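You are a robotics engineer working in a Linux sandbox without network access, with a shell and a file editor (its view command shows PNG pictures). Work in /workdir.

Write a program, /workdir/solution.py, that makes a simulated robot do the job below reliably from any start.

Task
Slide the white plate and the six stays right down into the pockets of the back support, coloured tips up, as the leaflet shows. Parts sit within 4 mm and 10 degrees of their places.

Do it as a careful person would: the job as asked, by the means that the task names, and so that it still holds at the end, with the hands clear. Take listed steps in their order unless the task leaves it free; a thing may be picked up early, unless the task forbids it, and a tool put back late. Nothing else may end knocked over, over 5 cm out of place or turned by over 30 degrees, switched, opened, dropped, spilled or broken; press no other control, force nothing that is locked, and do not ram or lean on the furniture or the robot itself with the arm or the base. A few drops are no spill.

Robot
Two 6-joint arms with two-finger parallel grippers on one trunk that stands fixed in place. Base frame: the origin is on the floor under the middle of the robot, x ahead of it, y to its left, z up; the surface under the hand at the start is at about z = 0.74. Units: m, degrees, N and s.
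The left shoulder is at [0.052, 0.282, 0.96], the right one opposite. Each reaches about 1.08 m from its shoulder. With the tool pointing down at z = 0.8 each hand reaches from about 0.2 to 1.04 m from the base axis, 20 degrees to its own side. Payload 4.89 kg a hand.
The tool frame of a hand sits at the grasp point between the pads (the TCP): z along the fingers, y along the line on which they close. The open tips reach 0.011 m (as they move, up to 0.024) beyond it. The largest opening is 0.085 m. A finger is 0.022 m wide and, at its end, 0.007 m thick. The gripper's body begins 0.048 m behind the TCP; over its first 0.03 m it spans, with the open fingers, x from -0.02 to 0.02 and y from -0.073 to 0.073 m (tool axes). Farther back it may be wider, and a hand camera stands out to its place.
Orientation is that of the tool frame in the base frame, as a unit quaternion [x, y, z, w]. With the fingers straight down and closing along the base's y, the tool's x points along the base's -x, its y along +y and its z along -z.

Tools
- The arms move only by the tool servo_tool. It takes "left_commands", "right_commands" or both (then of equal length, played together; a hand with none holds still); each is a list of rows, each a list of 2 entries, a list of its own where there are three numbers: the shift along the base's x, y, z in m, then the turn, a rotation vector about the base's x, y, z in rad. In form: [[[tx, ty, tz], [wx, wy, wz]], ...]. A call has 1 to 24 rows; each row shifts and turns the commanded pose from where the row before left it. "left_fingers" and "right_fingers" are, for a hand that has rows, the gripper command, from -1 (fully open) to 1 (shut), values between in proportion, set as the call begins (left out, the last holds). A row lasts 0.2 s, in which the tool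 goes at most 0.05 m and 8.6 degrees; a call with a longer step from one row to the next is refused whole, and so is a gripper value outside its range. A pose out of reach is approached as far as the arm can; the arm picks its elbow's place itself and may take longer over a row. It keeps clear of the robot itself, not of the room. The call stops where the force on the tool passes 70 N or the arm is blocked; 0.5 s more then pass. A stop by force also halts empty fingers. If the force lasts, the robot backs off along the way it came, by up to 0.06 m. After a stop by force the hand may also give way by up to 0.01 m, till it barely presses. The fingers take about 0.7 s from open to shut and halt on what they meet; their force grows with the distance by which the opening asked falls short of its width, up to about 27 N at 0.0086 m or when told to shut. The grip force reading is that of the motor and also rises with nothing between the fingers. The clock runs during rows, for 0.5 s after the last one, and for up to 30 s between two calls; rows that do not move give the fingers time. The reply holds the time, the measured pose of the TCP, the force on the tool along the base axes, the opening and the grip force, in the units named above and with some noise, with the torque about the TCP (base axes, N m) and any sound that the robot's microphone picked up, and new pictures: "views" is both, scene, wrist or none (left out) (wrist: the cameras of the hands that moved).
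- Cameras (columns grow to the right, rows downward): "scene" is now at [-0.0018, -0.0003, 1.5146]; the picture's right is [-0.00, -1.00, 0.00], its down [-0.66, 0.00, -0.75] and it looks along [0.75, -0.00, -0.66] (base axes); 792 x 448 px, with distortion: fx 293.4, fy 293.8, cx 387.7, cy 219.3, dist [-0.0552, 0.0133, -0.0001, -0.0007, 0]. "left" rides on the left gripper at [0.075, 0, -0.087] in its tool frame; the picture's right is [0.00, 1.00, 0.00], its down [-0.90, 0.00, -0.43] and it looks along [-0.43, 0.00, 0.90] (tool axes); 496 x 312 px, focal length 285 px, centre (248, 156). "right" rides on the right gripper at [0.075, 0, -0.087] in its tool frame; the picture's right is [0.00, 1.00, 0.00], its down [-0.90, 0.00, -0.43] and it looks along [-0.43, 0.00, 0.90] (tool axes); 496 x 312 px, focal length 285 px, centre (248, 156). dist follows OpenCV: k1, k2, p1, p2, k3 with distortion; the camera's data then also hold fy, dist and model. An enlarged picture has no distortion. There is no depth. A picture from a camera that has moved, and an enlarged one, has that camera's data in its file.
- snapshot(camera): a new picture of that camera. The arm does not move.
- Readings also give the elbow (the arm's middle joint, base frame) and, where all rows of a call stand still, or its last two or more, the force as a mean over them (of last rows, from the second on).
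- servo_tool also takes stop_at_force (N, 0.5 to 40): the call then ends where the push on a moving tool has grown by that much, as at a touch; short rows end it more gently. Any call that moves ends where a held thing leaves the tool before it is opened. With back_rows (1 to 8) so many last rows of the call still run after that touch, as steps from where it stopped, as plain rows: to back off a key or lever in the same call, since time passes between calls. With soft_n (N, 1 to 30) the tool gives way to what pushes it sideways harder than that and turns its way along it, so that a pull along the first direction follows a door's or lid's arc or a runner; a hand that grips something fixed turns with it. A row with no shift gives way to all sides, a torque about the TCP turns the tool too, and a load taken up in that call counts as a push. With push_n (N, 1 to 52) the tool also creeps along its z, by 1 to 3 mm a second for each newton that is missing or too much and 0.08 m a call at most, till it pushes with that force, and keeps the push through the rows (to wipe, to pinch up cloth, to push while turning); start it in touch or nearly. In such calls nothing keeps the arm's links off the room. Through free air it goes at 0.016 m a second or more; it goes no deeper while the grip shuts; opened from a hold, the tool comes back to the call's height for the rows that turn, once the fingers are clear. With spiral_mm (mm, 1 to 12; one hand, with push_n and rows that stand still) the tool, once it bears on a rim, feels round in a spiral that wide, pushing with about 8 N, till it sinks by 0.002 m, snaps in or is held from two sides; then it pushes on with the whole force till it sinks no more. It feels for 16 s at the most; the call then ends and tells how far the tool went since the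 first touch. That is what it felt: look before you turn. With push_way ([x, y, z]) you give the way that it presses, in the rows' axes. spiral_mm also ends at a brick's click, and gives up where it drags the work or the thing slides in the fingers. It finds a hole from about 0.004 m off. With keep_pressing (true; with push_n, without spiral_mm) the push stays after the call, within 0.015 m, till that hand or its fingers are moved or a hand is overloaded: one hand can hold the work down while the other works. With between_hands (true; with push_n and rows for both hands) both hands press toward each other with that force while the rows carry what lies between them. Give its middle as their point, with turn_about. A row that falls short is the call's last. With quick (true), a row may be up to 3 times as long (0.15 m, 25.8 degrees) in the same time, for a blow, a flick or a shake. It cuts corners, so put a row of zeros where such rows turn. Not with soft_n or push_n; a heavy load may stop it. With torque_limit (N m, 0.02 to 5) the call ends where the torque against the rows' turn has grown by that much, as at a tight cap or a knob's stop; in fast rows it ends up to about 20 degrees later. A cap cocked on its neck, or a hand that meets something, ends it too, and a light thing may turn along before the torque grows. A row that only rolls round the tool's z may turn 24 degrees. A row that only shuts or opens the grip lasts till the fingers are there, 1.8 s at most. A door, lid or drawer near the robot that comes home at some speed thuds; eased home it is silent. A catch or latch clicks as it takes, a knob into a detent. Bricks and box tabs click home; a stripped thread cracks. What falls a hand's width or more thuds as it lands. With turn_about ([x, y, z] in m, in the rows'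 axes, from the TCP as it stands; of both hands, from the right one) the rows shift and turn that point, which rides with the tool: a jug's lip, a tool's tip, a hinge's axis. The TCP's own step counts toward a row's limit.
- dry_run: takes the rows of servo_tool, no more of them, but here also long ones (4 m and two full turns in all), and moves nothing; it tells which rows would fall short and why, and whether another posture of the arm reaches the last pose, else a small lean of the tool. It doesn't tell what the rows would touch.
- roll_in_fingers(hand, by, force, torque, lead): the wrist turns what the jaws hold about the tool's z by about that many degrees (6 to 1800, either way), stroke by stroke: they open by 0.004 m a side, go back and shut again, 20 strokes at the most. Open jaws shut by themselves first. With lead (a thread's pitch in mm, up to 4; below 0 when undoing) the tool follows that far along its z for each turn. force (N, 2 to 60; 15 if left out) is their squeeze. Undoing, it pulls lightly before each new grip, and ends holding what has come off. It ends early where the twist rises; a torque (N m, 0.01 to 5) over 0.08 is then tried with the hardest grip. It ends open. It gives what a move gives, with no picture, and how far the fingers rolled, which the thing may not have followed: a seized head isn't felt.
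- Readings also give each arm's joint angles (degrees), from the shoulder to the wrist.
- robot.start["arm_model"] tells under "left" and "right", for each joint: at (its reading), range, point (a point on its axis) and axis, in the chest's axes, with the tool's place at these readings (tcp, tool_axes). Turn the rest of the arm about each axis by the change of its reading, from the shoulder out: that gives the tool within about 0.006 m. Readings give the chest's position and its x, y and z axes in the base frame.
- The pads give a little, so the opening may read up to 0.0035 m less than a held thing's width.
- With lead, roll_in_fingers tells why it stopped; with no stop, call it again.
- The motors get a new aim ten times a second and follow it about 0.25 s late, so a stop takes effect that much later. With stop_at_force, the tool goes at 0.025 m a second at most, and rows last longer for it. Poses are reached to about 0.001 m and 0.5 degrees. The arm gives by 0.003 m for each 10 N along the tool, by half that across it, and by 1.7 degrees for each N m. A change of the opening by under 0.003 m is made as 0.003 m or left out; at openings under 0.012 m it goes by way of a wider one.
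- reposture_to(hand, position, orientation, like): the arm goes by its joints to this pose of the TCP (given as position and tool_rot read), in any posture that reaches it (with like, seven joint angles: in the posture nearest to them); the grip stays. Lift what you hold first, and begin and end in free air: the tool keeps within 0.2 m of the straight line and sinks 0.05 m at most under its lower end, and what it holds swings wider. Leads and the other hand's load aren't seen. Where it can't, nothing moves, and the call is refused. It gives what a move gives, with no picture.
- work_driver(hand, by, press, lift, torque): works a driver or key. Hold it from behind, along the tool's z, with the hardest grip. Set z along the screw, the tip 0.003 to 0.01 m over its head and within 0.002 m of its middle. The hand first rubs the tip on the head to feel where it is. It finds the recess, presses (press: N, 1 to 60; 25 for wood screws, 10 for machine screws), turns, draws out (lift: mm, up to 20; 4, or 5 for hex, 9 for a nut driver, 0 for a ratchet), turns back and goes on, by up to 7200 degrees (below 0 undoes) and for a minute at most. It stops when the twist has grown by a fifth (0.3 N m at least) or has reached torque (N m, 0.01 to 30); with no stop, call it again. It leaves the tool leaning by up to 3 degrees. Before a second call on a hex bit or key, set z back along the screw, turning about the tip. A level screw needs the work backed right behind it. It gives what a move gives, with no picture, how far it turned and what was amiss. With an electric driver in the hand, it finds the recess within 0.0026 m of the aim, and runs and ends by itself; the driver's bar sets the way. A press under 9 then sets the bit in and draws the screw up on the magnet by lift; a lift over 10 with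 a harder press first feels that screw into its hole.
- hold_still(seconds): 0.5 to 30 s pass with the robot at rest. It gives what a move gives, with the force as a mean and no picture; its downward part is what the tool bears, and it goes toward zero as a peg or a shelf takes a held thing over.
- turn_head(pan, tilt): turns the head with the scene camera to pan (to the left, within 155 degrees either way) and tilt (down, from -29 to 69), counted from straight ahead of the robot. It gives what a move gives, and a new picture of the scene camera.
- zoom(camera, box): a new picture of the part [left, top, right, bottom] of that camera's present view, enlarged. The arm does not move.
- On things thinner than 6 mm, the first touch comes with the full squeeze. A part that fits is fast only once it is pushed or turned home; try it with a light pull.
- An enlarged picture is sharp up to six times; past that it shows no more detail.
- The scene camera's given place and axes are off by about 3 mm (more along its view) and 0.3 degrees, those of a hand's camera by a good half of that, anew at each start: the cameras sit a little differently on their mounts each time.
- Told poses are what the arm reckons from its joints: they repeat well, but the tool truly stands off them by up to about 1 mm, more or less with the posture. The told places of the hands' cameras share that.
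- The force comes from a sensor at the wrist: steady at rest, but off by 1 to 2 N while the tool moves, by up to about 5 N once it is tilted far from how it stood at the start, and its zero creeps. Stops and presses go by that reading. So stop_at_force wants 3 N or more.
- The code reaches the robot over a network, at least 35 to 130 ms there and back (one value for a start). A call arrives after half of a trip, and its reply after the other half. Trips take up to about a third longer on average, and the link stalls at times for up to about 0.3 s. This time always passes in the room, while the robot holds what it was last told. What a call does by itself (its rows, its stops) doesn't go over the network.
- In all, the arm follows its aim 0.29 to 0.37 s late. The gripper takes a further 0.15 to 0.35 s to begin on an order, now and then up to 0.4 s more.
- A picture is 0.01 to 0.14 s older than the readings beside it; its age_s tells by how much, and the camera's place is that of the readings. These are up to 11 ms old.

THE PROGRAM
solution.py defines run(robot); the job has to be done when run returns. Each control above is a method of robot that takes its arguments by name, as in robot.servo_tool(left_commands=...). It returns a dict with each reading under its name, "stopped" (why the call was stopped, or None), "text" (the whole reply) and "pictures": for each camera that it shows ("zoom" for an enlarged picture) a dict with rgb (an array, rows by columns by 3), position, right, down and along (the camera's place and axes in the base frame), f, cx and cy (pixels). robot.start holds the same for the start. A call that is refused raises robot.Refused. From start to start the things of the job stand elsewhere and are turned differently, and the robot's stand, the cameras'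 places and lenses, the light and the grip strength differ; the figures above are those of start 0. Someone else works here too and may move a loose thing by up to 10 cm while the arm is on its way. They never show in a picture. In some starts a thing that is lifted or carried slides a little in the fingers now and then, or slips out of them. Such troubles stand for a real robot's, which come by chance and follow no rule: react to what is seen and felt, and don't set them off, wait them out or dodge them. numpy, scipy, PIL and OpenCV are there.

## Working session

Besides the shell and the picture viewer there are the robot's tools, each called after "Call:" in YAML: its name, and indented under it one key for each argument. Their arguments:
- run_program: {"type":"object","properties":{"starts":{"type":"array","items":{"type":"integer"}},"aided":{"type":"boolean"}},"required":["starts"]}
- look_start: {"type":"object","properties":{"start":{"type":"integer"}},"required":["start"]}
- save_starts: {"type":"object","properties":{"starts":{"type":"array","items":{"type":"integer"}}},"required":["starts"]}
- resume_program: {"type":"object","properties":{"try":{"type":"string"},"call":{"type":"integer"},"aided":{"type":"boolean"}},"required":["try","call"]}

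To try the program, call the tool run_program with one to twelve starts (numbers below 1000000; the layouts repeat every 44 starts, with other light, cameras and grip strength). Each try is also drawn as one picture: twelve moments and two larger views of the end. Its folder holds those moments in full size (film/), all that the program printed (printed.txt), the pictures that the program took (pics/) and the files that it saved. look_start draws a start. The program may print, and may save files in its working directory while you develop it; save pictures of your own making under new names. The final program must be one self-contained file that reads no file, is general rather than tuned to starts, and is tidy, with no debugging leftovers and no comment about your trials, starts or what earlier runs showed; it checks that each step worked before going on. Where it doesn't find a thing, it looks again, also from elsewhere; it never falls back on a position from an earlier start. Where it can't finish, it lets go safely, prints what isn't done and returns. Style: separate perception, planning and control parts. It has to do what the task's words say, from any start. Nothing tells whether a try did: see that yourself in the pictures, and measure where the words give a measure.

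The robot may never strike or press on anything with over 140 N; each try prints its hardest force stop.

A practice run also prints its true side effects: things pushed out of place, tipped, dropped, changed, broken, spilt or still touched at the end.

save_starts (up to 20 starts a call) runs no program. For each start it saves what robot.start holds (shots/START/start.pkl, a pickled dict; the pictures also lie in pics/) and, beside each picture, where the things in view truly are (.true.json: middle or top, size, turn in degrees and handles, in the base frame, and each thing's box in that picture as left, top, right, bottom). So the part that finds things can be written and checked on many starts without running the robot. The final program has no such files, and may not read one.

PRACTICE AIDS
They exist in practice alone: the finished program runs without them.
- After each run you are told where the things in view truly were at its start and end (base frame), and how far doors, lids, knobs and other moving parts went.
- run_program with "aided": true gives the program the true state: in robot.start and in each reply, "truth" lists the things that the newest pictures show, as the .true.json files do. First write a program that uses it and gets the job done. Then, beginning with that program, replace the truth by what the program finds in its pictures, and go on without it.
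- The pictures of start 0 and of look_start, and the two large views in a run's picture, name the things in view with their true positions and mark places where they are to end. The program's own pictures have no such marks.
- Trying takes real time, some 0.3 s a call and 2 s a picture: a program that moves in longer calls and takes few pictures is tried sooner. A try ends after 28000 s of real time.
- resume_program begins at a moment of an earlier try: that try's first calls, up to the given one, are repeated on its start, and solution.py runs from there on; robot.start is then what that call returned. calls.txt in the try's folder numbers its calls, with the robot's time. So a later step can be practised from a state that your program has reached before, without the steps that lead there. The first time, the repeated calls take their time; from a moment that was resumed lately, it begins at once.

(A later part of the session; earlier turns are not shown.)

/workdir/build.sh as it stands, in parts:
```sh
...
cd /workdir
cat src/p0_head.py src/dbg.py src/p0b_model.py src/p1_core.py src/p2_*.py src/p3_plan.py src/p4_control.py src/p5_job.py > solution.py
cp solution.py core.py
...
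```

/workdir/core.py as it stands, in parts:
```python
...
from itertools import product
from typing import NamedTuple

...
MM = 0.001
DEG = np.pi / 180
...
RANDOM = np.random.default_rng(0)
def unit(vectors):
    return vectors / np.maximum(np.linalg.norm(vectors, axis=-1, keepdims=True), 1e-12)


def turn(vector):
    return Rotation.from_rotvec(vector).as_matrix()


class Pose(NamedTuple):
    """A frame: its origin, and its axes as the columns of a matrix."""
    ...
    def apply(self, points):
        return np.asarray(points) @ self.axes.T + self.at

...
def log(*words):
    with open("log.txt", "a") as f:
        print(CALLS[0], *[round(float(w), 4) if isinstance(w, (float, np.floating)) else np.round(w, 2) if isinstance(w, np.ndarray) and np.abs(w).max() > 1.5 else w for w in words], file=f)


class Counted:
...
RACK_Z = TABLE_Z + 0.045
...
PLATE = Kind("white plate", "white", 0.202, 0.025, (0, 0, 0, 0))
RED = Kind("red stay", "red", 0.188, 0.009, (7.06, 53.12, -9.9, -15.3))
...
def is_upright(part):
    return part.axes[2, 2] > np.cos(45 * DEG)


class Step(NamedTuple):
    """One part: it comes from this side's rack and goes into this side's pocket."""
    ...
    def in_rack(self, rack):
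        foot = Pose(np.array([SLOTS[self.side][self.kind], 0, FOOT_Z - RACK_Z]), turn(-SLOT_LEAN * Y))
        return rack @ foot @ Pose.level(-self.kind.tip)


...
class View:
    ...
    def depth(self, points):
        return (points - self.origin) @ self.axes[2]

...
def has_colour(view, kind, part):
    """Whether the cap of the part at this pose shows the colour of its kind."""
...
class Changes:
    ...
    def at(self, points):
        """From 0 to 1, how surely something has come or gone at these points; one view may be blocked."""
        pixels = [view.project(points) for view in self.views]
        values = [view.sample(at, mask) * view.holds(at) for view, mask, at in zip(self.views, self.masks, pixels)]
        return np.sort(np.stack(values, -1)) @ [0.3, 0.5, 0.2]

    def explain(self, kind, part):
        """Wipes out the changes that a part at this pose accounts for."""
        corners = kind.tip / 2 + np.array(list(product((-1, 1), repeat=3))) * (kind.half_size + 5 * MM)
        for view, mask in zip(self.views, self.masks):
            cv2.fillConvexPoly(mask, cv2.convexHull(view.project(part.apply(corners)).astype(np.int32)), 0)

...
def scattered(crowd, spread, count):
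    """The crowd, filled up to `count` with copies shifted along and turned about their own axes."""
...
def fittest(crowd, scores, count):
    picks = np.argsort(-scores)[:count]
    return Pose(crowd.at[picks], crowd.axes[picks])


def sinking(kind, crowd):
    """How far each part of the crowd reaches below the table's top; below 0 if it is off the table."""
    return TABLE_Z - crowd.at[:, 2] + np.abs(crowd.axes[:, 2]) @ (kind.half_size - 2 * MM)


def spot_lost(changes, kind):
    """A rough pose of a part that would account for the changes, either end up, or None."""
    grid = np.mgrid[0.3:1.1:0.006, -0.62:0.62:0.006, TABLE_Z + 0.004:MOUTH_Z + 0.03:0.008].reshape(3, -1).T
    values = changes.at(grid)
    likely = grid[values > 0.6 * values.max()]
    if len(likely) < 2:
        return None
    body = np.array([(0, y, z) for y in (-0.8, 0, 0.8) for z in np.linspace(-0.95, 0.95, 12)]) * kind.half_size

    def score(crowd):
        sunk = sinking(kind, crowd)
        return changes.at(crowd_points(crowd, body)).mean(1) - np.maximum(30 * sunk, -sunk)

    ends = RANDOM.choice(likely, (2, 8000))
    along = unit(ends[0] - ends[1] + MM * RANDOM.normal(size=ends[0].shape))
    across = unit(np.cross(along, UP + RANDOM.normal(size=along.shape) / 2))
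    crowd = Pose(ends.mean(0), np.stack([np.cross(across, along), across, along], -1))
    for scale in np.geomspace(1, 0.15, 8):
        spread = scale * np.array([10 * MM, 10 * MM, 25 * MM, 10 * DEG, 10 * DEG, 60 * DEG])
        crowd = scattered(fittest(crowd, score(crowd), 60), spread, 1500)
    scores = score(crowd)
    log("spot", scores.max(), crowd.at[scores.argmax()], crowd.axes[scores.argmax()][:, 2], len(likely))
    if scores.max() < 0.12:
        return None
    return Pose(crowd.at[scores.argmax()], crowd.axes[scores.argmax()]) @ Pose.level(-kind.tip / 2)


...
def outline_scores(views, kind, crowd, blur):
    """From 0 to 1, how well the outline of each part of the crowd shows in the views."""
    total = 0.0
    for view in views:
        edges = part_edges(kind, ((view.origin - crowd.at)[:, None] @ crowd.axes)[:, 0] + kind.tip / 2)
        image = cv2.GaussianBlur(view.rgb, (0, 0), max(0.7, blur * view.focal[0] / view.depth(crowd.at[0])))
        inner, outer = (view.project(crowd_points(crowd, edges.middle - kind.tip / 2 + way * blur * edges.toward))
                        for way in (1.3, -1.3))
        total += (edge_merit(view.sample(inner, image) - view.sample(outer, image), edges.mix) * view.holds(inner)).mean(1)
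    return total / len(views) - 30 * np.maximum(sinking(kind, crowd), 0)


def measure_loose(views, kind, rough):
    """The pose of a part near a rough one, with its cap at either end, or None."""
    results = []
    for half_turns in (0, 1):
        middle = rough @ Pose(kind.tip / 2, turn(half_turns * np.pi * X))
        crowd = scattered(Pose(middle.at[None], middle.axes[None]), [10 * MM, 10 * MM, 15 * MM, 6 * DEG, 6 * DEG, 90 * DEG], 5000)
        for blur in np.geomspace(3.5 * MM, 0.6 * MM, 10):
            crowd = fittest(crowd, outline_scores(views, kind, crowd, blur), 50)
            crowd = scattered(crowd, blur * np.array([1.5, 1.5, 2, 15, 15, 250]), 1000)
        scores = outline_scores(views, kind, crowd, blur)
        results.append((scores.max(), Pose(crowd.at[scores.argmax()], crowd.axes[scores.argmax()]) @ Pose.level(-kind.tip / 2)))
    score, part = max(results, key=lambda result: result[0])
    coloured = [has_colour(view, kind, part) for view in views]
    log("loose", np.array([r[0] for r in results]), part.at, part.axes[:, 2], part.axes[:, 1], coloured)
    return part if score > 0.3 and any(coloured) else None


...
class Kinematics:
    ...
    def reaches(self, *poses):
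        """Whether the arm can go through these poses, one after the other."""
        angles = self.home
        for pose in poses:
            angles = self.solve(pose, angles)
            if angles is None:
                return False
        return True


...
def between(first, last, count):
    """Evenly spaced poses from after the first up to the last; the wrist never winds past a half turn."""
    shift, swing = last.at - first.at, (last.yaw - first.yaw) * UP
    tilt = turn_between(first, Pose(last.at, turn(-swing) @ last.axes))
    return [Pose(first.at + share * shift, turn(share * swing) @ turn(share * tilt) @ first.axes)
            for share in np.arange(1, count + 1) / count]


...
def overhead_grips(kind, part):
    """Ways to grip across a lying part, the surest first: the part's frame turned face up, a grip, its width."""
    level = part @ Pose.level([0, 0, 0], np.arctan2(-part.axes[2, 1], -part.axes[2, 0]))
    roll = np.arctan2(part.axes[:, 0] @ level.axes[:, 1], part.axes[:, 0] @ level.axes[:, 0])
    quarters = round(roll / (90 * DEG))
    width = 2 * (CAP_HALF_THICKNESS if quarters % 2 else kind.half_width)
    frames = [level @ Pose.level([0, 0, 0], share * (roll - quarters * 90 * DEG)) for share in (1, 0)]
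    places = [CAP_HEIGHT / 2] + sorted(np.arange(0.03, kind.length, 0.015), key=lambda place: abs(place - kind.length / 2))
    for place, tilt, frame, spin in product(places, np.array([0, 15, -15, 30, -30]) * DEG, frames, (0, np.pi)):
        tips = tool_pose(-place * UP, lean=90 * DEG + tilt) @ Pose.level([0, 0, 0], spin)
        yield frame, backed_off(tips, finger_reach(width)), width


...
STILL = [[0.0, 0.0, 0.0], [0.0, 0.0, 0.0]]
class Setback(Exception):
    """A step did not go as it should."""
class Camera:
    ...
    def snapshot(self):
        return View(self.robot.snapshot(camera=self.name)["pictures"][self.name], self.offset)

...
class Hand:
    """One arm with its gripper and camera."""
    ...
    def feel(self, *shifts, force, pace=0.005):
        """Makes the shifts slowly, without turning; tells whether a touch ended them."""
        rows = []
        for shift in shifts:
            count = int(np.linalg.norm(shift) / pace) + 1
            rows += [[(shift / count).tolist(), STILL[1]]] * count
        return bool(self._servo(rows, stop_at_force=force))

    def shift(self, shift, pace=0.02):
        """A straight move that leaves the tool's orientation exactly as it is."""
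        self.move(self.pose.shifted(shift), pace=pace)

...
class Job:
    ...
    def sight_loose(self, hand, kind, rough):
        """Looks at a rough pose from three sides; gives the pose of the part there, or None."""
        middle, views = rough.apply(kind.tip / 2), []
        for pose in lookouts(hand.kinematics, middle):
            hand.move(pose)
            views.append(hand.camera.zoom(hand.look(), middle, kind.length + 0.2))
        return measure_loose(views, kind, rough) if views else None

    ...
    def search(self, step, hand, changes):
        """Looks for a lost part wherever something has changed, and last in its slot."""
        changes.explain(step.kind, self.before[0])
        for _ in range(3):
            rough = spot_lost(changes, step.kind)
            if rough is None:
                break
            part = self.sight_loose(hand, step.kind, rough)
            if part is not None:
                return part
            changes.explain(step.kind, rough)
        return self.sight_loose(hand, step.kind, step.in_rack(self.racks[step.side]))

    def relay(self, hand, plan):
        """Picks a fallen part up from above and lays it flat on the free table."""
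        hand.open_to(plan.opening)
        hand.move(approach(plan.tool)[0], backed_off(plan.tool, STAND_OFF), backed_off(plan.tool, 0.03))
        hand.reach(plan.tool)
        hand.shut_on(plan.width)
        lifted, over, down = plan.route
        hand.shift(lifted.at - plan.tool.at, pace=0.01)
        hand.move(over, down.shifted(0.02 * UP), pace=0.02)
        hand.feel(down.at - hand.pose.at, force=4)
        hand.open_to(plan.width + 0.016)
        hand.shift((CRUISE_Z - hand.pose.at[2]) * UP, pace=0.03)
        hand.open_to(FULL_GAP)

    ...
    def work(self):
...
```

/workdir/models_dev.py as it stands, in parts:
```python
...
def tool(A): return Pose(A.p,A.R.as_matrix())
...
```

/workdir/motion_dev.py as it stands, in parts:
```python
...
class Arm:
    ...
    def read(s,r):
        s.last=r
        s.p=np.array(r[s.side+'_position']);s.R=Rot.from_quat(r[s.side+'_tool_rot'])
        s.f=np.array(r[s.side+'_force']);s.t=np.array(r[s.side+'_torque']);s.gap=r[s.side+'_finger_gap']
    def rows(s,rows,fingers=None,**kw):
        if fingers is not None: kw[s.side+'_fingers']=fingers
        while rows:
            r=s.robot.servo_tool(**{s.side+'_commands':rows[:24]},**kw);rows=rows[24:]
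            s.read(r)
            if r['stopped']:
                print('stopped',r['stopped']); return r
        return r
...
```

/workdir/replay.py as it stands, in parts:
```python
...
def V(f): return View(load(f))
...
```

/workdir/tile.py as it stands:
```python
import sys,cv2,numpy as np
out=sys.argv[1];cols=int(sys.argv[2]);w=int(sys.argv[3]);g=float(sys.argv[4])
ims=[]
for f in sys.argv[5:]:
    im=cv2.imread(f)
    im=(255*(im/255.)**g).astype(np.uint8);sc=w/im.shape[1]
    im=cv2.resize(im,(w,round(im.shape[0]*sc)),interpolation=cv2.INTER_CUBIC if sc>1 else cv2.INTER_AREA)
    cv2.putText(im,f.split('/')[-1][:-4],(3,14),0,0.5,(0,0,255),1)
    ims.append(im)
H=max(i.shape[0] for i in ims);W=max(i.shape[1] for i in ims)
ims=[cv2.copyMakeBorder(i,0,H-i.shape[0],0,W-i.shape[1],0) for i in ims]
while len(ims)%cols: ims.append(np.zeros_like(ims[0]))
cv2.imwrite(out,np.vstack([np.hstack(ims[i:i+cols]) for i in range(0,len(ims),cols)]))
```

View /workdir/runs/017_start47/film.png

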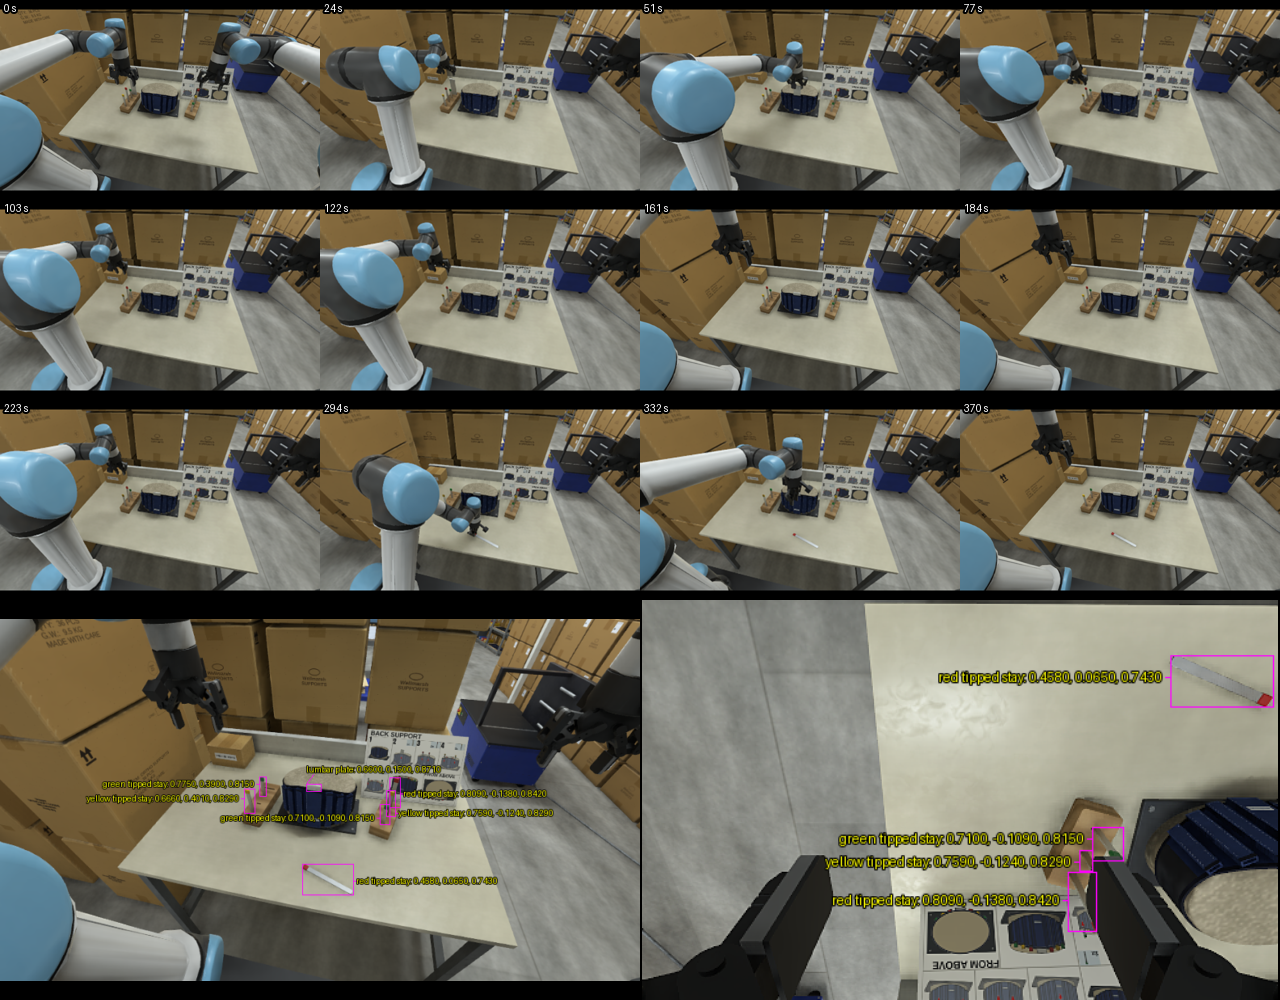

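```bash
cd /workdir && P=runs/017_start47/pics; ls $P | grep png | sed -n '38,70p' | tr '\n' ' '; sed -n '/===== left red/,$p' runs/017_start47/log.txt | cut -c1-210 | tail -n +71; grep -n "NOTE\|FAILED\|loose\|spot" runs/017_start13/log.txt runs/017_start17/log.txt | cut -c1-230
```

```text
076_left.png 077_zoom.png 079_left.png 080_zoom.png 088_scene.png 089_left.png 090_right.png 091_scene.png 092_zoom.png 094_left.png 095_zoom.png 098_left.png 099_zoom.png 101_left.png 102_zoom.png 106_left.png 107_zoom.png 113_scene.png 114_left.png 115_right.png 116_scene.png 117_zoom.png 119_left.png 120_zoom.png 122_left.png 123_zoom.png 126_left.png 127_zoom.png 130_left.png 131_zoom.png 137_scene.png 138_left.png 139_right.png 248 stopped stopped in row 5 (left hand): the force on the tool changed by as much as was asked; the commanded pose now lies on the row's line, as far along as the tool got [0.483 0.131 0.765] [-0.2  0.1  0.8] 
260 loose [0.767 0.533] [0.487 0.138 0.744] [ 0.344  0.939 -0.   ] [-0.886  0.325  0.331] [np.True_, np.True_, np.True_]
260 NOTE relay [-19.74   6.91 -10.  ] [-0. -0. -1.] 0.018 0.038 0.03
264 gap 17.9 [-0.2 -0.4  0.6]
279 loose [0.763 0.531] [0.487 0.14  0.744] [0.342 0.94  0.001] [-0.892  0.325  0.315] [np.True_, np.True_, np.True_]
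279 NOTE take [0.487 0.14  0.744] [-16.78   0.    -0.63] 0.044 2.0
283 upright [0.485 0.138 0.74 ] [ 77.58  89.61 147.46] 1.0 True
286 upright [0.485 0.139 0.741] [ 74.51  89.49 144.39] 1.0 True
289 upright [0.486 0.139 0.741] [ 69.94  89.23 139.82] 1.0 True
289 grip error [-0.386  0.168  0.275]
290 gap 17.9 [ 1.   1.7 -1.3]
291 stopped stopped in row 5 (left hand): the held thing left the tool; the commanded pose is now the measured one [0.497 0.172 0.793] [ 1.   1.1 -1.6] 0.0
291 FAILED the left arm stopped: stopped in row 5 (left hand): the held thing left the tool; the commanded pose is now the measured one
```

```bash
cd /workdir && P=runs/017_start47/pics; python tile.py v/a.png 3 496 1 $P/088_scene.png $P/089_left.png $P/090_right.png $P/095_zoom.png $P/099_zoom.png $P/102_zoom.png $P/106_left.png $P/107_zoom.png $P/092_zoom.png; ls $P/*.png | tail -22 | xargs -n1 basename | tr '\n' ' '
```

```text
262_left.png 263_zoom.png 265_left.png 266_zoom.png 282_left.png 283_zoom.png 285_left.png 286_zoom.png 288_left.png 289_zoom.png 303_left.png 304_zoom.png 306_left.png 307_zoom.png 309_left.png 310_zoom.png 314_left.png 315_zoom.png 317_left.png 318_zoom.png 320_left.png 321_zoom.png 
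```

View /workdir/v/a.png

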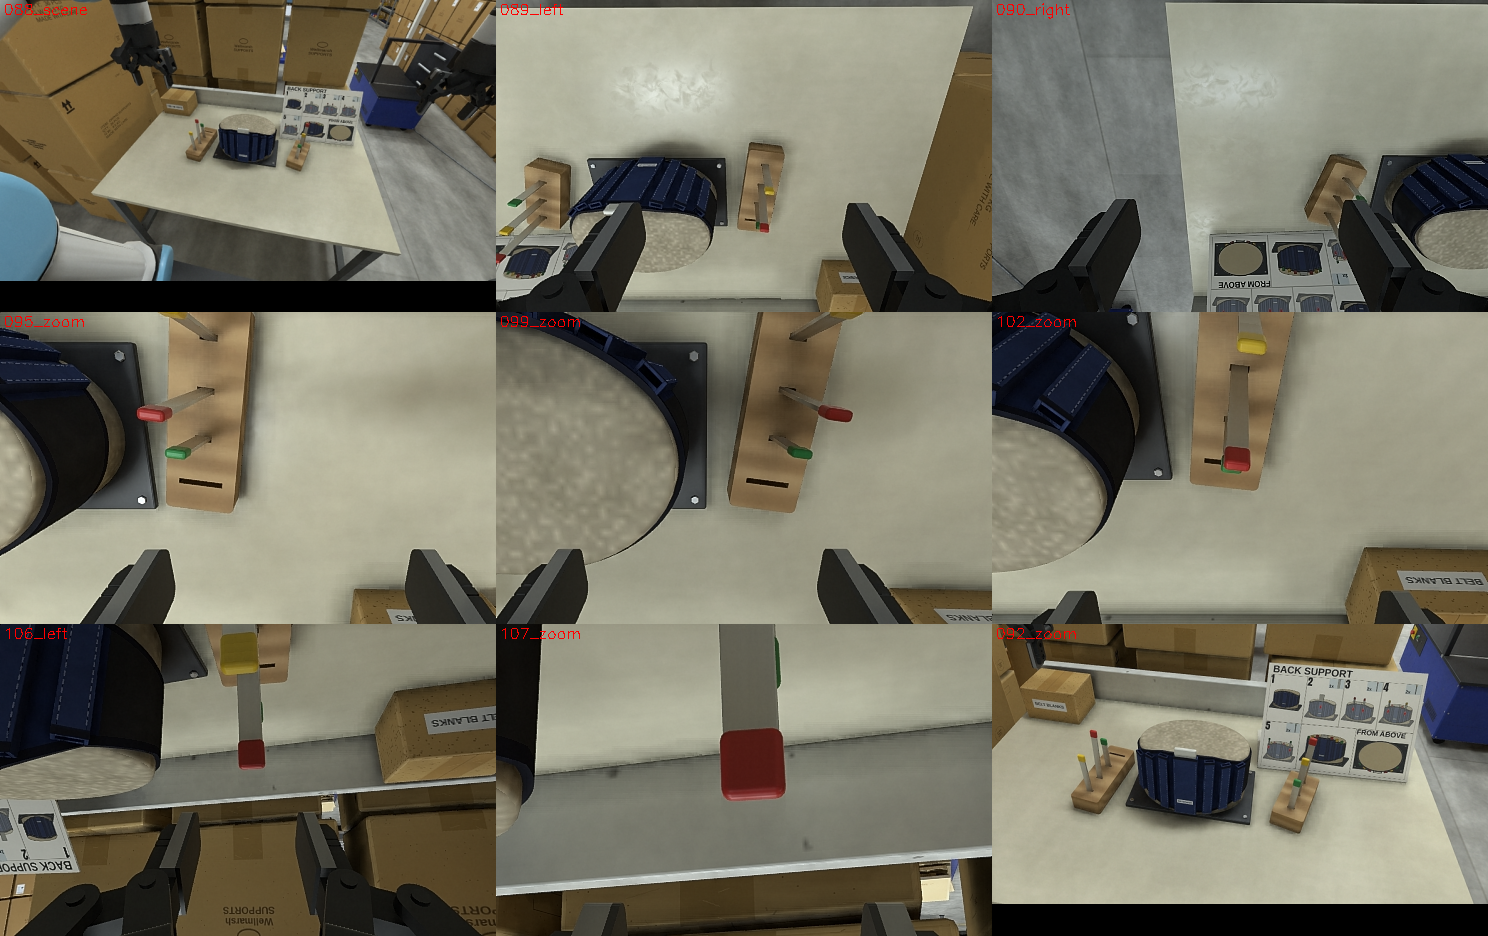

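```bash
cd /workdir && python - <<'E'
def sub(path, old, new):
    s=open(path).read(); assert s.count(old)==1,(path,old,s.count(old)); open(path,'w').write(s.replace(old,new))
s=open('src/p2_lost.py').read()
a=s.index('def measure_loose')
s=s[:a]+'''def best_outline(views, kind, crowd):
    """Breeds the crowd toward the outline in the views; gives the best one's score and pose."""
    for blur in np.geomspace(3.5 * MM, 0.6 * MM, 10):
        crowd = fittest(crowd, outline_scores(views, kind, crowd, blur), 50)
        crowd = scattered(crowd, blur * np.array([1.5, 1.5, 2, 15, 15, 250]), 1000)
    scores = outline_scores(views, kind, crowd, blur)
    return scores.max(), member(kind, crowd, scores.argmax())


def measure_loose(views, kind, rough):
    """The pose of a part near a rough one, with its cap at either end, or None."""
    results = []
    for half_turns in (0, 1):
        middle = rough @ Pose(kind.tip / 2, turn(half_turns * np.pi * X))
        spread = [10 * MM, 10 * MM, 15 * MM, 6 * DEG, 6 * DEG, 90 * DEG]
        results.append(best_outline(views, kind, scattered(Pose(middle.at[None], middle.axes[None]), spread, 5000)))
    cap = max(results, key=itemgetter(0))[1].apply(kind.cap)
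    axes = Rotation.from_quat(RANDOM.normal(size=(12000, 4))).as_matrix()       # any direction from that cap
    results.append(best_outline(views, kind, Pose(cap + axes @ (kind.tip / 2 - kind.cap), axes)))
    score, part = max(results, key=itemgetter(0))
    coloured = [has_colour(view, kind, part) for view in views]
    log("loose", np.array([r[0] for r in results]), part.at, part.axes[:, 2], part.axes[:, 1], np.array(coloured) * 1)
    return part if score > 0.47 and any(coloured) else None


def likely_places(changes, kind, slot):
    """Rough poses at which to look for a lost part: plain changes, its own slot, then faint changes."""
    for least in (0.3, 0.12):
        for _ in range(2):
            rough = spot_lost(changes, kind, least)
            if rough is None:
                break
            yield rough
            changes.explain(kind, rough)
        yield slot


'''
s=s.replace('def spot_lost(changes, kind):','def spot_lost(changes, kind, least):')
s=s.replace('''    if scores.max() < 0.12:
        return None
    return Pose(crowd.at[scores.argmax()], crowd.axes[scores.argmax()]) @ Pose.level(-kind.tip / 2)
''','''    return member(kind, crowd, scores.argmax()) if scores.max() > least else None
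''')
s=s.replace('''def sinking(''','''def member(kind, crowd, index):
    return Pose(crowd.at[index], crowd.axes[index]) @ Pose.level(-kind.tip / 2)


def sinking(''')
s=s.replace("view.depth(crowd.at[0])","np.median(view.depth(crowd.at))")
open('src/p2_lost.py','w').write(s)
sub('src/p0_head.py','from typing','from operator import itemgetter\nfrom typing')
s=open('src/p5_job.py').read()
a=s.index('        for _ in range(3):\n            rough = spot_lost'); b=s.index('    def relay(')
s=s[:a]+'''        for rough in likely_places(changes, step.kind, step.in_rack(self.racks[step.side])):
            part = self.sight_loose(hand, step.kind, rough)
            if part is not None:
                return part
        return None

'''+s[b:]
s=s.replace('''        hand.shift(lifted.at - plan.tool.at, pace=0.01)
''','''        if hand.feel(lifted.at - plan.tool.at, force=10, pace=0.01):
            raise Setback("it does not come up")
''')
s=s.replace('''"""Looks for a lost part wherever something has changed, and last in its slot."""''','''"""The pose of a lost part, or None."""''')
open('src/p5_job.py','w').write(s)
sub('src/p3_plan.py','''        for pose in poses:
            angles = self.solve''','''        for pose in (*between(self.tool, poses[0], 4), *poses[1:]):
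            angles = self.solve''')
sub('src/p3_plan.py','''    level = part @ Pose.level''','''    if is_upright(part):
        return
    level = part @ Pose.level''')
sub('src/p0b_model.py','part.axes[2, 2] > np.cos(45 * DEG)','abs(part.axes[2, 2]) > np.cos(40 * DEG)')
E
cat > dev_drop.py <<'E'


def run(robot):
    robot = Counted(robot)
    rng = np.random.default_rng(int(abs(robot.start["left_position"][0]) * 1e4 + abs(robot.start["right_position"][1]) * 1e5) + SEED)
    state = dict(rows=None, step=None)
    servo, place, survey, lift = Hand._servo, Job.place, Job.survey, Job.lift

    def my_place(self, step):
        state.update(rows=int(rng.integers(LOW, HIGH)), step=step, armed=False)
        try:
            place(self, step)
        except Setback as e:
            log("FAILED STEP", e)

    def my_lift(self, hand, kind, tilt):
        state["armed"] = True
        lift(self, hand, kind, tilt)

    def my_servo(self, rows, **options):
        if state["rows"] is not None and state["armed"] and self.load is not None and not options:
            k = state["rows"]
            if k < len(rows) - 1:
                state["rows"] = None
                if k: servo(self, rows[:k])
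                servo(self, (rows[k:] + [STILL] * 4)[:4], **{f"{self.side}_fingers": -1.0})
                log("NOTE drop", self.pose.at)
                return "dropped on purpose"
            state["rows"] = k - len(rows) + 1
        return servo(self, rows, **options)

    def my_survey(self):
        if self.before is not None:
            for t in self.robot.snapshot(camera="scene").get("truth") or []:
                if t["name"].startswith(state["step"].kind.colour if state["step"].kind is not PLATE else "lumbar"):
                    log("truth", t["centre"], t["yaw"], t["tilt"], t["foot_top_z"])
        return survey(self)

    Hand._servo, Job.place, Job.survey, Job.lift = my_servo, my_place, my_survey, my_lift
    Job.ATTEMPTS = 4
    job = Job(robot)
    try:
        job.work()
    except (Setback, robot.Refused) as trouble:
        print(f"Stopped: {trouble}")
E
cat > mkdrop.sh <<'E'
#!/bin/sh
cd /workdir; ./build.sh; (cat core.py; echo "SEED, LOW, HIGH = $1, $2, $3"; cat dev_drop.py) > solution.py
E
chmod +x mkdrop.sh; ./mkdrop.sh 1 8 24
cat > t_loose.py <<'E'
from replay import *
import sys,time
core.log=lambda *a:print(*a)
P='runs/017_start47/pics/'
views=[V(P+n) for n in('095_zoom','099_zoom','102_zoom')]
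z=np.array([-0.649,-0.087,0.756]);y=unit(np.cross(z,X));rough=Pose(np.array([0.758,0.398,0.896]),np.stack([np.cross(y,z),y,z],1))@Pose.level(-RED.tip/2)
t=time.time();measure_loose(views,RED,rough);print(time.time()-t)
measure_loose(views,RED,Step(RED,'left').in_rack(Pose.level([0.74,0.398,RACK_Z],-7.5*DEG)))
E
python t_loose.py
```

```text
loose [0.42 0.37 0.47] [0.73 0.39 0.94] [-0.12 -0.41  0.91] [ 0.02 -0.91 -0.41] [1 1 1]
2.251573324203491
loose [0.53 0.32 0.47] [0.73 0.4  0.94] [ 0.06 -0.    1.  ] [ 0.17  0.98 -0.01] [1 1 1]
```

Call:
run_program:
  starts: [0,1,4,5]
  aided: true

```text
start 0: the program ran to its end; ended at 1027 s after 739 calls; force stops 0; side effects: none; picture: runs/018_start0/film.png
truly, at the start (base frame, m): lumbar plate middle [0.871, 0.28, 0.849], turned -109.0 degrees; red tipped stay middle [0.773, 0.313, 0.842], turned -109.0 degrees; red tipped stay middle [0.79, -0.307, 0.842], turned -119.0 degrees; yellow tipped stay middle [0.724, 0.329, 0.829], turned -109.0 degrees; yellow tipped stay middle [0.745, -0.282, 0.829], turned -119.0 degrees; green tipped stay middle [0.7, -0.256, 0.815], turned -119.0 degrees; green tipped stay middle [0.823, 0.296, 0.815], turned -109.0 degrees
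truly, at the end (base frame, m): lumbar plate middle [0.659, -0.001, 0.871], turned 90.0 degrees; red tipped stay middle [0.666, 0.053, 0.868], turned -106.0 degrees; red tipped stay middle [0.621, -0.012, 0.743], turned -177.0 degrees; yellow tipped stay middle [0.681, 0.089, 0.865], turned 62.0 degrees; yellow tipped stay middle [0.681, -0.09, 0.865], turned 118.0 degrees; green tipped stay middle [0.705, -0.123, 0.863], turned 136.0 degrees; green tipped stay middle [0.706, 0.121, 0.863], turned -136.0 degrees
The white plate: the left arm stopped: dropped on purpose
The white plate: the fingers did not close on it
The white plate: the fingers did not close on it
The left red stay: the left arm stopped: dropped on purpose
The left red stay: it jams in its pocket
The right red stay: the right arm stopped: dropped on purpose
The right red stay: the hand cannot get at it
The right red stay: the hand cannot get at it
The right red stay: the hand cannot get at it
The left yellow stay: the left arm stopped: dropped on purpose
The left yellow stay: the left arm stopped: stopped in row 13 (left hand): the arm was blocked (hand on something outside); the commanded pose is now the measured one
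The right yellow stay: the right arm stopped: dropped on purpose
The left green stay: the left arm stopped: dropped on purpose
The right green stay: the right arm stopped: dropped on purpose

start 1: the program ran to its end; ended at 959 s after 681 calls; force stops 0; side effects: none; picture: runs/018_start1/film.png
truly, at the start (base frame, m): lumbar plate middle [0.882, 0.288, 0.849], turned -94.0 degrees; red tipped stay middle [0.779, 0.295, 0.842], turned -94.0 degrees; red tipped stay middle [0.798, -0.271, 0.842], turned -127.0 degrees; yellow tipped stay middle [0.727, 0.298, 0.829], turned -94.0 degrees; yellow tipped stay middle [0.757, -0.24, 0.829], turned -127.0 degrees; green tipped stay middle [0.716, -0.209, 0.815], turned -127.0 degrees; green tipped stay middle [0.832, 0.291, 0.815], turned -94.0 degrees
truly, at the end (base frame, m): lumbar plate middle [0.66, 0.049, 0.871], turned -90.0 degrees; red tipped stay middle [0.667, 0.103, 0.868], turned 74.0 degrees; red tipped stay middle [0.666, -0.004, 0.868], turned 105.0 degrees; yellow tipped stay middle [0.681, 0.139, 0.865], turned -117.0 degrees; yellow tipped stay middle [0.682, -0.04, 0.865], turned 118.0 degrees; green tipped stay middle [0.706, -0.073, 0.863], turned -46.0 degrees; green tipped stay middle [0.706, 0.173, 0.863], turned -136.0 degrees
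The white plate: the left arm stopped: dropped on purpose
The white plate: the left arm stopped: stopped in row 23 (left hand): the arm was blocked (hand on something outside); the commanded pose is now the measured one
The left red stay: the left arm stopped: dropped on purpose
The right red stay: the right arm stopped: dropped on purpose
The left yellow stay: the left arm stopped: dropped on purpose
The right yellow stay: the right arm stopped: dropped on purpose
The left green stay: the left arm stopped: dropped on purpose
The right green stay: the right arm stopped: dropped on purpose

start 4: the program ran to its end; ended at 1262 s after 866 calls; force stops 0; side effects: none; picture: runs/018_start4/film.png
truly, at the start (base frame, m): lumbar plate middle [0.751, 0.298, 0.849], turned -75.0 degrees; red tipped stay middle [0.651, 0.272, 0.842], turned -75.0 degrees; red tipped stay middle [0.809, -0.292, 0.842], turned -111.0 degrees; yellow tipped stay middle [0.601, 0.258, 0.829], turned -75.0 degrees; yellow tipped stay middle [0.761, -0.273, 0.829], turned -111.0 degrees; green tipped stay middle [0.713, -0.255, 0.815], turned -111.0 degrees; green tipped stay middle [0.702, 0.285, 0.815], turned -75.0 degrees; long stay holder middle [0.679, 0.279, 0.762], turned -75.0 degrees; short stay holder middle [0.763, -0.274, 0.762], turned -111.0 degrees
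truly, at the end (base frame, m): lumbar plate middle [0.513, 0.039, 0.743], turned -24.0 degrees; red tipped stay middle [0.518, 0.043, 0.749], turned -28.0 degrees; red tipped stay middle [0.717, -0.054, 0.868], turned -75.0 degrees; yellow tipped stay middle [0.483, 0.066, 0.746], turned -8.0 degrees; yellow tipped stay middle [0.732, -0.09, 0.865], turned -60.0 degrees; green tipped stay middle [0.756, -0.123, 0.863], turned 136.0 degrees; green tipped stay middle [0.508, 0.079, 0.752], turned -20.0 degrees
The white plate: the left arm stopped: dropped on purpose
The white plate: the hand cannot get at it
The white plate: the hand cannot get at it
The white plate: the hand cannot get at it
The left red stay: the left arm stopped: dropped on purpose
The left red stay: the fingers met something on their way
The left red stay: the fingers met something on their way
The left red stay: the fingers met something on their way
The right red stay: the right arm stopped: dropped on purpose
The left yellow stay: the left arm stopped: dropped on purpose
The left yellow stay: the fingers met something on their way
The left yellow stay: the fingers met something on their way
The left yellow stay: the fingers met something on their way
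The right yellow stay: the right arm stopped: dropped on purpose
The left green stay: the left arm stopped: dropped on purpose
The left green stay: the fingers did not close on it
The left green stay: the fingers did not close on it
The left green stay: the fingers met something on their way
The right green stay: the right arm stopped: dropped on purpose

start 5: the program ran to its end; ended at 973 s after 723 calls; force stops 0; side effects: none; picture: runs/018_start5/film.png
truly, at the start (base frame, m): lumbar plate middle [0.931, 0.292, 0.849], turned -58.0 degrees; red tipped stay middle [0.842, 0.238, 0.842], turned -58.0 degrees; red tipped stay middle [0.769, -0.317, 0.842], turned -81.0 degrees; yellow tipped stay middle [0.798, 0.211, 0.829], turned -58.0 degrees; yellow tipped stay middle [0.718, -0.326, 0.829], turned -81.0 degrees; green tipped stay middle [0.667, -0.334, 0.815], turned -81.0 degrees; green tipped stay middle [0.887, 0.266, 0.815], turned -58.0 degrees; short stay holder middle [0.72, -0.325, 0.762], turned -81.0 degrees
truly, at the end (base frame, m): lumbar plate middle [0.66, -0.05, 0.871], turned 91.0 degrees; red tipped stay middle [0.666, 0.003, 0.868], turned 74.0 degrees; red tipped stay middle [0.666, -0.104, 0.868], turned 105.0 degrees; yellow tipped stay middle [0.681, 0.04, 0.865], turned -118.0 degrees; yellow tipped stay middle [0.682, -0.14, 0.865], turned 118.0 degrees; green tipped stay middle [0.463, -0.075, 0.743], turned 20.0 degrees; green tipped stay middle [0.706, 0.072, 0.863], turned -136.0 degrees
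The white plate: the left arm stopped: dropped on purpose
The left red stay: the left arm stopped: dropped on purpose
The right red stay: the right arm stopped: dropped on purpose
The right red stay: the right arm stopped: stopped in row 4 (right hand): the held thing left the tool; the commanded pose is now the measured one
The right red stay: the right arm stopped: stopped in row 8 (right hand): the held thing left the tool; the commanded pose is now the measured one
The left yellow stay: the left arm stopped: dropped on purpose
The right yellow stay: the right arm stopped: dropped on purpose
The left green stay: the left arm stopped: dropped on purpose
The right green stay: the right arm stopped: dropped on purpose
The right green stay: the right arm stopped: stopped in row 4 (right hand): the held thing left the tool; the commanded pose is now the measured one
The right green stay: the right arm stopped: stopped in row 5 (right hand): the held thing left the tool; the commanded pose is now the measured one
The right green stay: the right arm stopped: stopped in row 5 (right hand): the held thing left the tool; the commanded pose is now the measured one
```

```bash
cd /workdir && cat > rs.py <<'E'
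import sys,re,glob
keep=sys.argv[2].split(',') if len(sys.argv)>2 else None
for f in sorted(glob.glob(f'runs/{sys.argv[1]}/log.txt')):
    print('#',f.split('/')[1]);on=True;seen=set();rec=False
    for l in open(f):
        w=l.split()
        if w[1]=='=====':
            tag=w[2][0]+w[3][0];on=keep is None or tag in keep;rec=False
            if on: print('==',tag)
        if not on or not w[0].isdigit(): continue
        l=re.sub(r'\s+',' ',l.strip()).replace('[ ','[')
        if 'on purpose' in l: rec=True;continue
        if w[1]=='truth':
            if l.endswith('0.972]') or '0.748, 0.9' in l or '0.748, 0.88' in l or float(l.split(',')[-1][:-1])>0.942: continue
        if w[1]=='NOTE' and w[2] in('drop',) or 'in pocket 0.0' ==l[-13:]: continue
        if w[1] in('truth','spot','NOTE','FAILED','RIM','SLID') or (w[1]=='gap' and rec): print(l[:110])
        if w[1]=='loose': print(l[:120])
        if w[1]=='stopped' and ('changed by as much' not in l): print(w[0],'  at',l[l.index('['):])
E
python rs.py 018_start0 wp,lr,rr,ly; python rs.py 018_start1 wp
```

```text
# 018_start0
== wp
35 truth [0.741, 0.297, 0.787] 158.0 90 [0.783, 0.791]
40 spot 0.7528 [0.688 0.242 0.825] [-0.479 0.234 0.846] 4072
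49 loose [0.331 0.253 0.347] [0.639 0.24 0.954] [-0.487 0.115 0.866] [-0.333 -0.941 -0.063] [1 1 1]
49 spot 0.6801 [0.665 0.258 0.83 ] [-0.431 0.181 0.884] 1842
58 loose [0.312 0.322 0.525] [0.705 0.203 0.788] [-0.387 -0.92 0.055] [-0.918 0.39 0.064] [1 1 1]
58 NOTE relay [13.96 0.9 -15.36] [-0.121 -0.287 -0.95 ] 0.05 0.07 0.28
62 gap 48.5 [0.1 -0.7 0.6]
79 loose [0.557 0.657 0.655] [0.422 -0.052 0.745] [-0.316 -0.949 0.002] [0.943 -0.314 -0.109] [1 1 1]
79 NOTE relay [-20.69 0. -10. ] [-0.104 0.033 -0.994] 0.05 0.07 0.03
84   at [0.429 -0.044 0.772] [0.9 0.4 2.2] 0.0
84 gap 0.0 [0.9 0.4 2.2]
84 FAILED the fingers did not close on it
89 truth [0.439, 0.05, 0.743] -18.0 89 [0.738, 0.748]
94 spot 0.9447 [0.436 0.04 0.758] [0.288 0.958 0. ] 2837
103 loose [0.554 0.629 0.646] [0.409 -0.047 0.745] [-0.301 -0.954 0.005] [-0.95 0.3 0.089] [1 1 1]
103 NOTE relay [19.69 0. -10. ] [-0.086 0.022 -0.996] 0.05 0.07 0.03
108   at [0.416 -0.04 0.772] [0. 0.9 2.9] 0.0
108 gap 0.0 [0. 0.9 2.9]
108 FAILED the fingers did not close on it
113 truth [0.425, 0.054, 0.743] -18.0 89 [0.738, 0.748]
118 spot 0.9443 [0.423 0.043 0.755] [-0.293 -0.956 0.001] 2793
127 loose [0.63 0.555 0.636] [0.396 -0.043 0.744] [-0.303 -0.953 0.002] [0.951 -0.302 -0.07 ] [1 1 1]
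127 NOTE relay [-19.69 0. -10. ] [-0.068 0.019 -0.998] 0.05 0.07 0.03
132 gap 50.4 [0.5 0.3 0.6]
148 loose [0.635 0.578 0.631] [0.488 0.14 0.744] [0.338 0.941 0.001] [-0.938 0.337 0.08 ] [1 1 1]
148 NOTE take [0.488 0.14 0.744] [-15.47 0. -3.57] 0.076 2.0
159 gap 49.9 [-2.3 -3. 0.5]
165 SLID [0. -1.74 -4.74] [0.85 -0.47 -7.63]
== lr
210 spot 0.2525 [0.767 0.34 0.825] [0.466 -0.011 -0.885] 91
219 loose [0.55 0.361 0.547] [0.762 0.305 0.939] [-0.083 -0.046 0.995] [0.268 0.961 0.067] [1 1 1]
219 NOTE take [0.762 0.305 0.939] [-2.76 -0. -0.39] 0.044 2.0
230 gap 18.0 [0.6 0.9 -0.5]
249 FAILED it jams in its pocket
258 truth [0.453, 0.051, 0.743] -20.0 89 [0.738, 0.748]
263 spot 0.967 [0.453 0.05 0.747] [0.351 0.937 -0. ] 821
272 loose [0.749 0.52 0.748] [0.487 0.139 0.745] [0.343 0.939 -0.001] [0.876 -0.32 -0.36 ] [1 1 1]
272 NOTE take [0.487 0.139 0.744] [-16.78 0. -0.63] 0.044 2.0
283 gap 18.0 [-1.4 -3. -0.5]
== rr
330 truth [0.62, -0.011, 0.743] -176.0 89 [0.738, 0.748]
335 spot 0.943 [0.618 -0.013 0.747] [-0.053 0.999 -0. ] 1142
344 loose [0.731 0.498 0.726] [0.615 0.085 0.745] [-0.065 0.998 -0.001] [0.924 0.06 -0.377] [1 1 1]
344 FAILED the hand cannot get at it
346 truth [0.62, -0.011, 0.743] -176.0 89 [0.738, 0.748]
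351 spot 0.9427 [0.619 -0.012 0.747] [0.056 -0.998 -0. ] 1152
360 loose [0.509 0.739 0.739] [0.615 0.085 0.745] [-0.062 0.998 -0.001] [0.923 0.057 -0.38 ] [1 1 1]
360 FAILED the hand cannot get at it
362 truth [0.62, -0.011, 0.743] -176.0 89 [0.738, 0.748]
367 spot 0.9438 [0.619 -0.012 0.747] [0.052 -0.999 -0. ] 1135
376 loose [0.503 0.742 0.739] [0.615 0.085 0.745] [-0.062 0.998 -0.001] [0.924 0.057 -0.379] [1 1 1]
376 FAILED the hand cannot get at it
377 FAILED STEP the right red stay could not be put in
== ly
402 truth [0.573, 0.06, 0.749] 42.0 90 [0.739, 0.758]
407 spot 0.9692 [0.572 0.06 0.748] [-0.784 -0.62 0.009] 1335
416 loose [0.611 0.447 0.605] [0.514 0.004 0.755] [-0.735 -0.676 -0.051] [0.188 -0.131 -0.973] [1 1 1]
416 NOTE relay [0. -13.97 -10. ] [0.188 -0.131 -0.973] 0.008 0.028 0.28
420 gap 7.9 [0. -0.2 0. ]
424   at [0.491 0.128 0.829] [1.5 0.6 1.2] 0.0079
424 FAILED the left arm stopped: stopped in row 13 (left hand): the arm was blocked (hand on something outside
429 truth [0.475, 0.062, 0.743] 156.0 89 [0.738, 0.748]
434 spot 0.9503 [0.475 0.063 0.747] [-0.402 -0.916 0.001] 638
443 loose [0.542 0.757 0.757] [0.509 0.136 0.744] [0.401 0.916 0.002] [-0.877 0.384 0.289] [1 1 1]
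443 NOTE take [0.509 0.136 0.744] [-16.78 0. -0.63] 0.044 2.0
454 gap 18.0 [-1.2 -3.3 0. ]
# 018_start1
== wp
35 truth [0.625, 0.316, 0.765] -88.0 90 [0.739, 0.79]
40 spot 0.7058 [0.633 0.31 0.745] [0.07 -0.997 -0.02 ] 2756
49 loose [0.468 0.474 0.471] [0.622 0.396 0.768] [-0.061 0.998 0.018] [0.093 0.024 -0.995] [1 1 1]
49 NOTE relay [0. -13.97 -10. ] [0.093 0.024 -0.995] 0.008 0.028 0.16
53 gap 3.8 [-0.4 -0.3 0.1]
55   at [0.491 0.128 0.83 ] [0.3 0.7 -0.8] 0.0038
55 FAILED the left arm stopped: stopped in row 23 (left hand): the arm was blocked (hand on something outside)
60 truth [0.46, 0.059, 0.743] -20.0 89 [0.738, 0.748]
65 spot 0.9222 [0.459 0.062 0.743] [0.314 0.95 -0.006] 2653
74 loose [0.648 0.572 0.643] [0.495 0.153 0.744] [0.341 0.94 0.001] [0.937 -0.34 -0.08 ] [1 1 1]
74 NOTE take [0.495 0.153 0.744] [-15.47 0. -3.57] 0.076 2.0
85 gap 49.9 [0.7 0.1 -0.2]
91 SLID [0. -0.8 -2.26] [0.396 -0.265 0.27 ]
```

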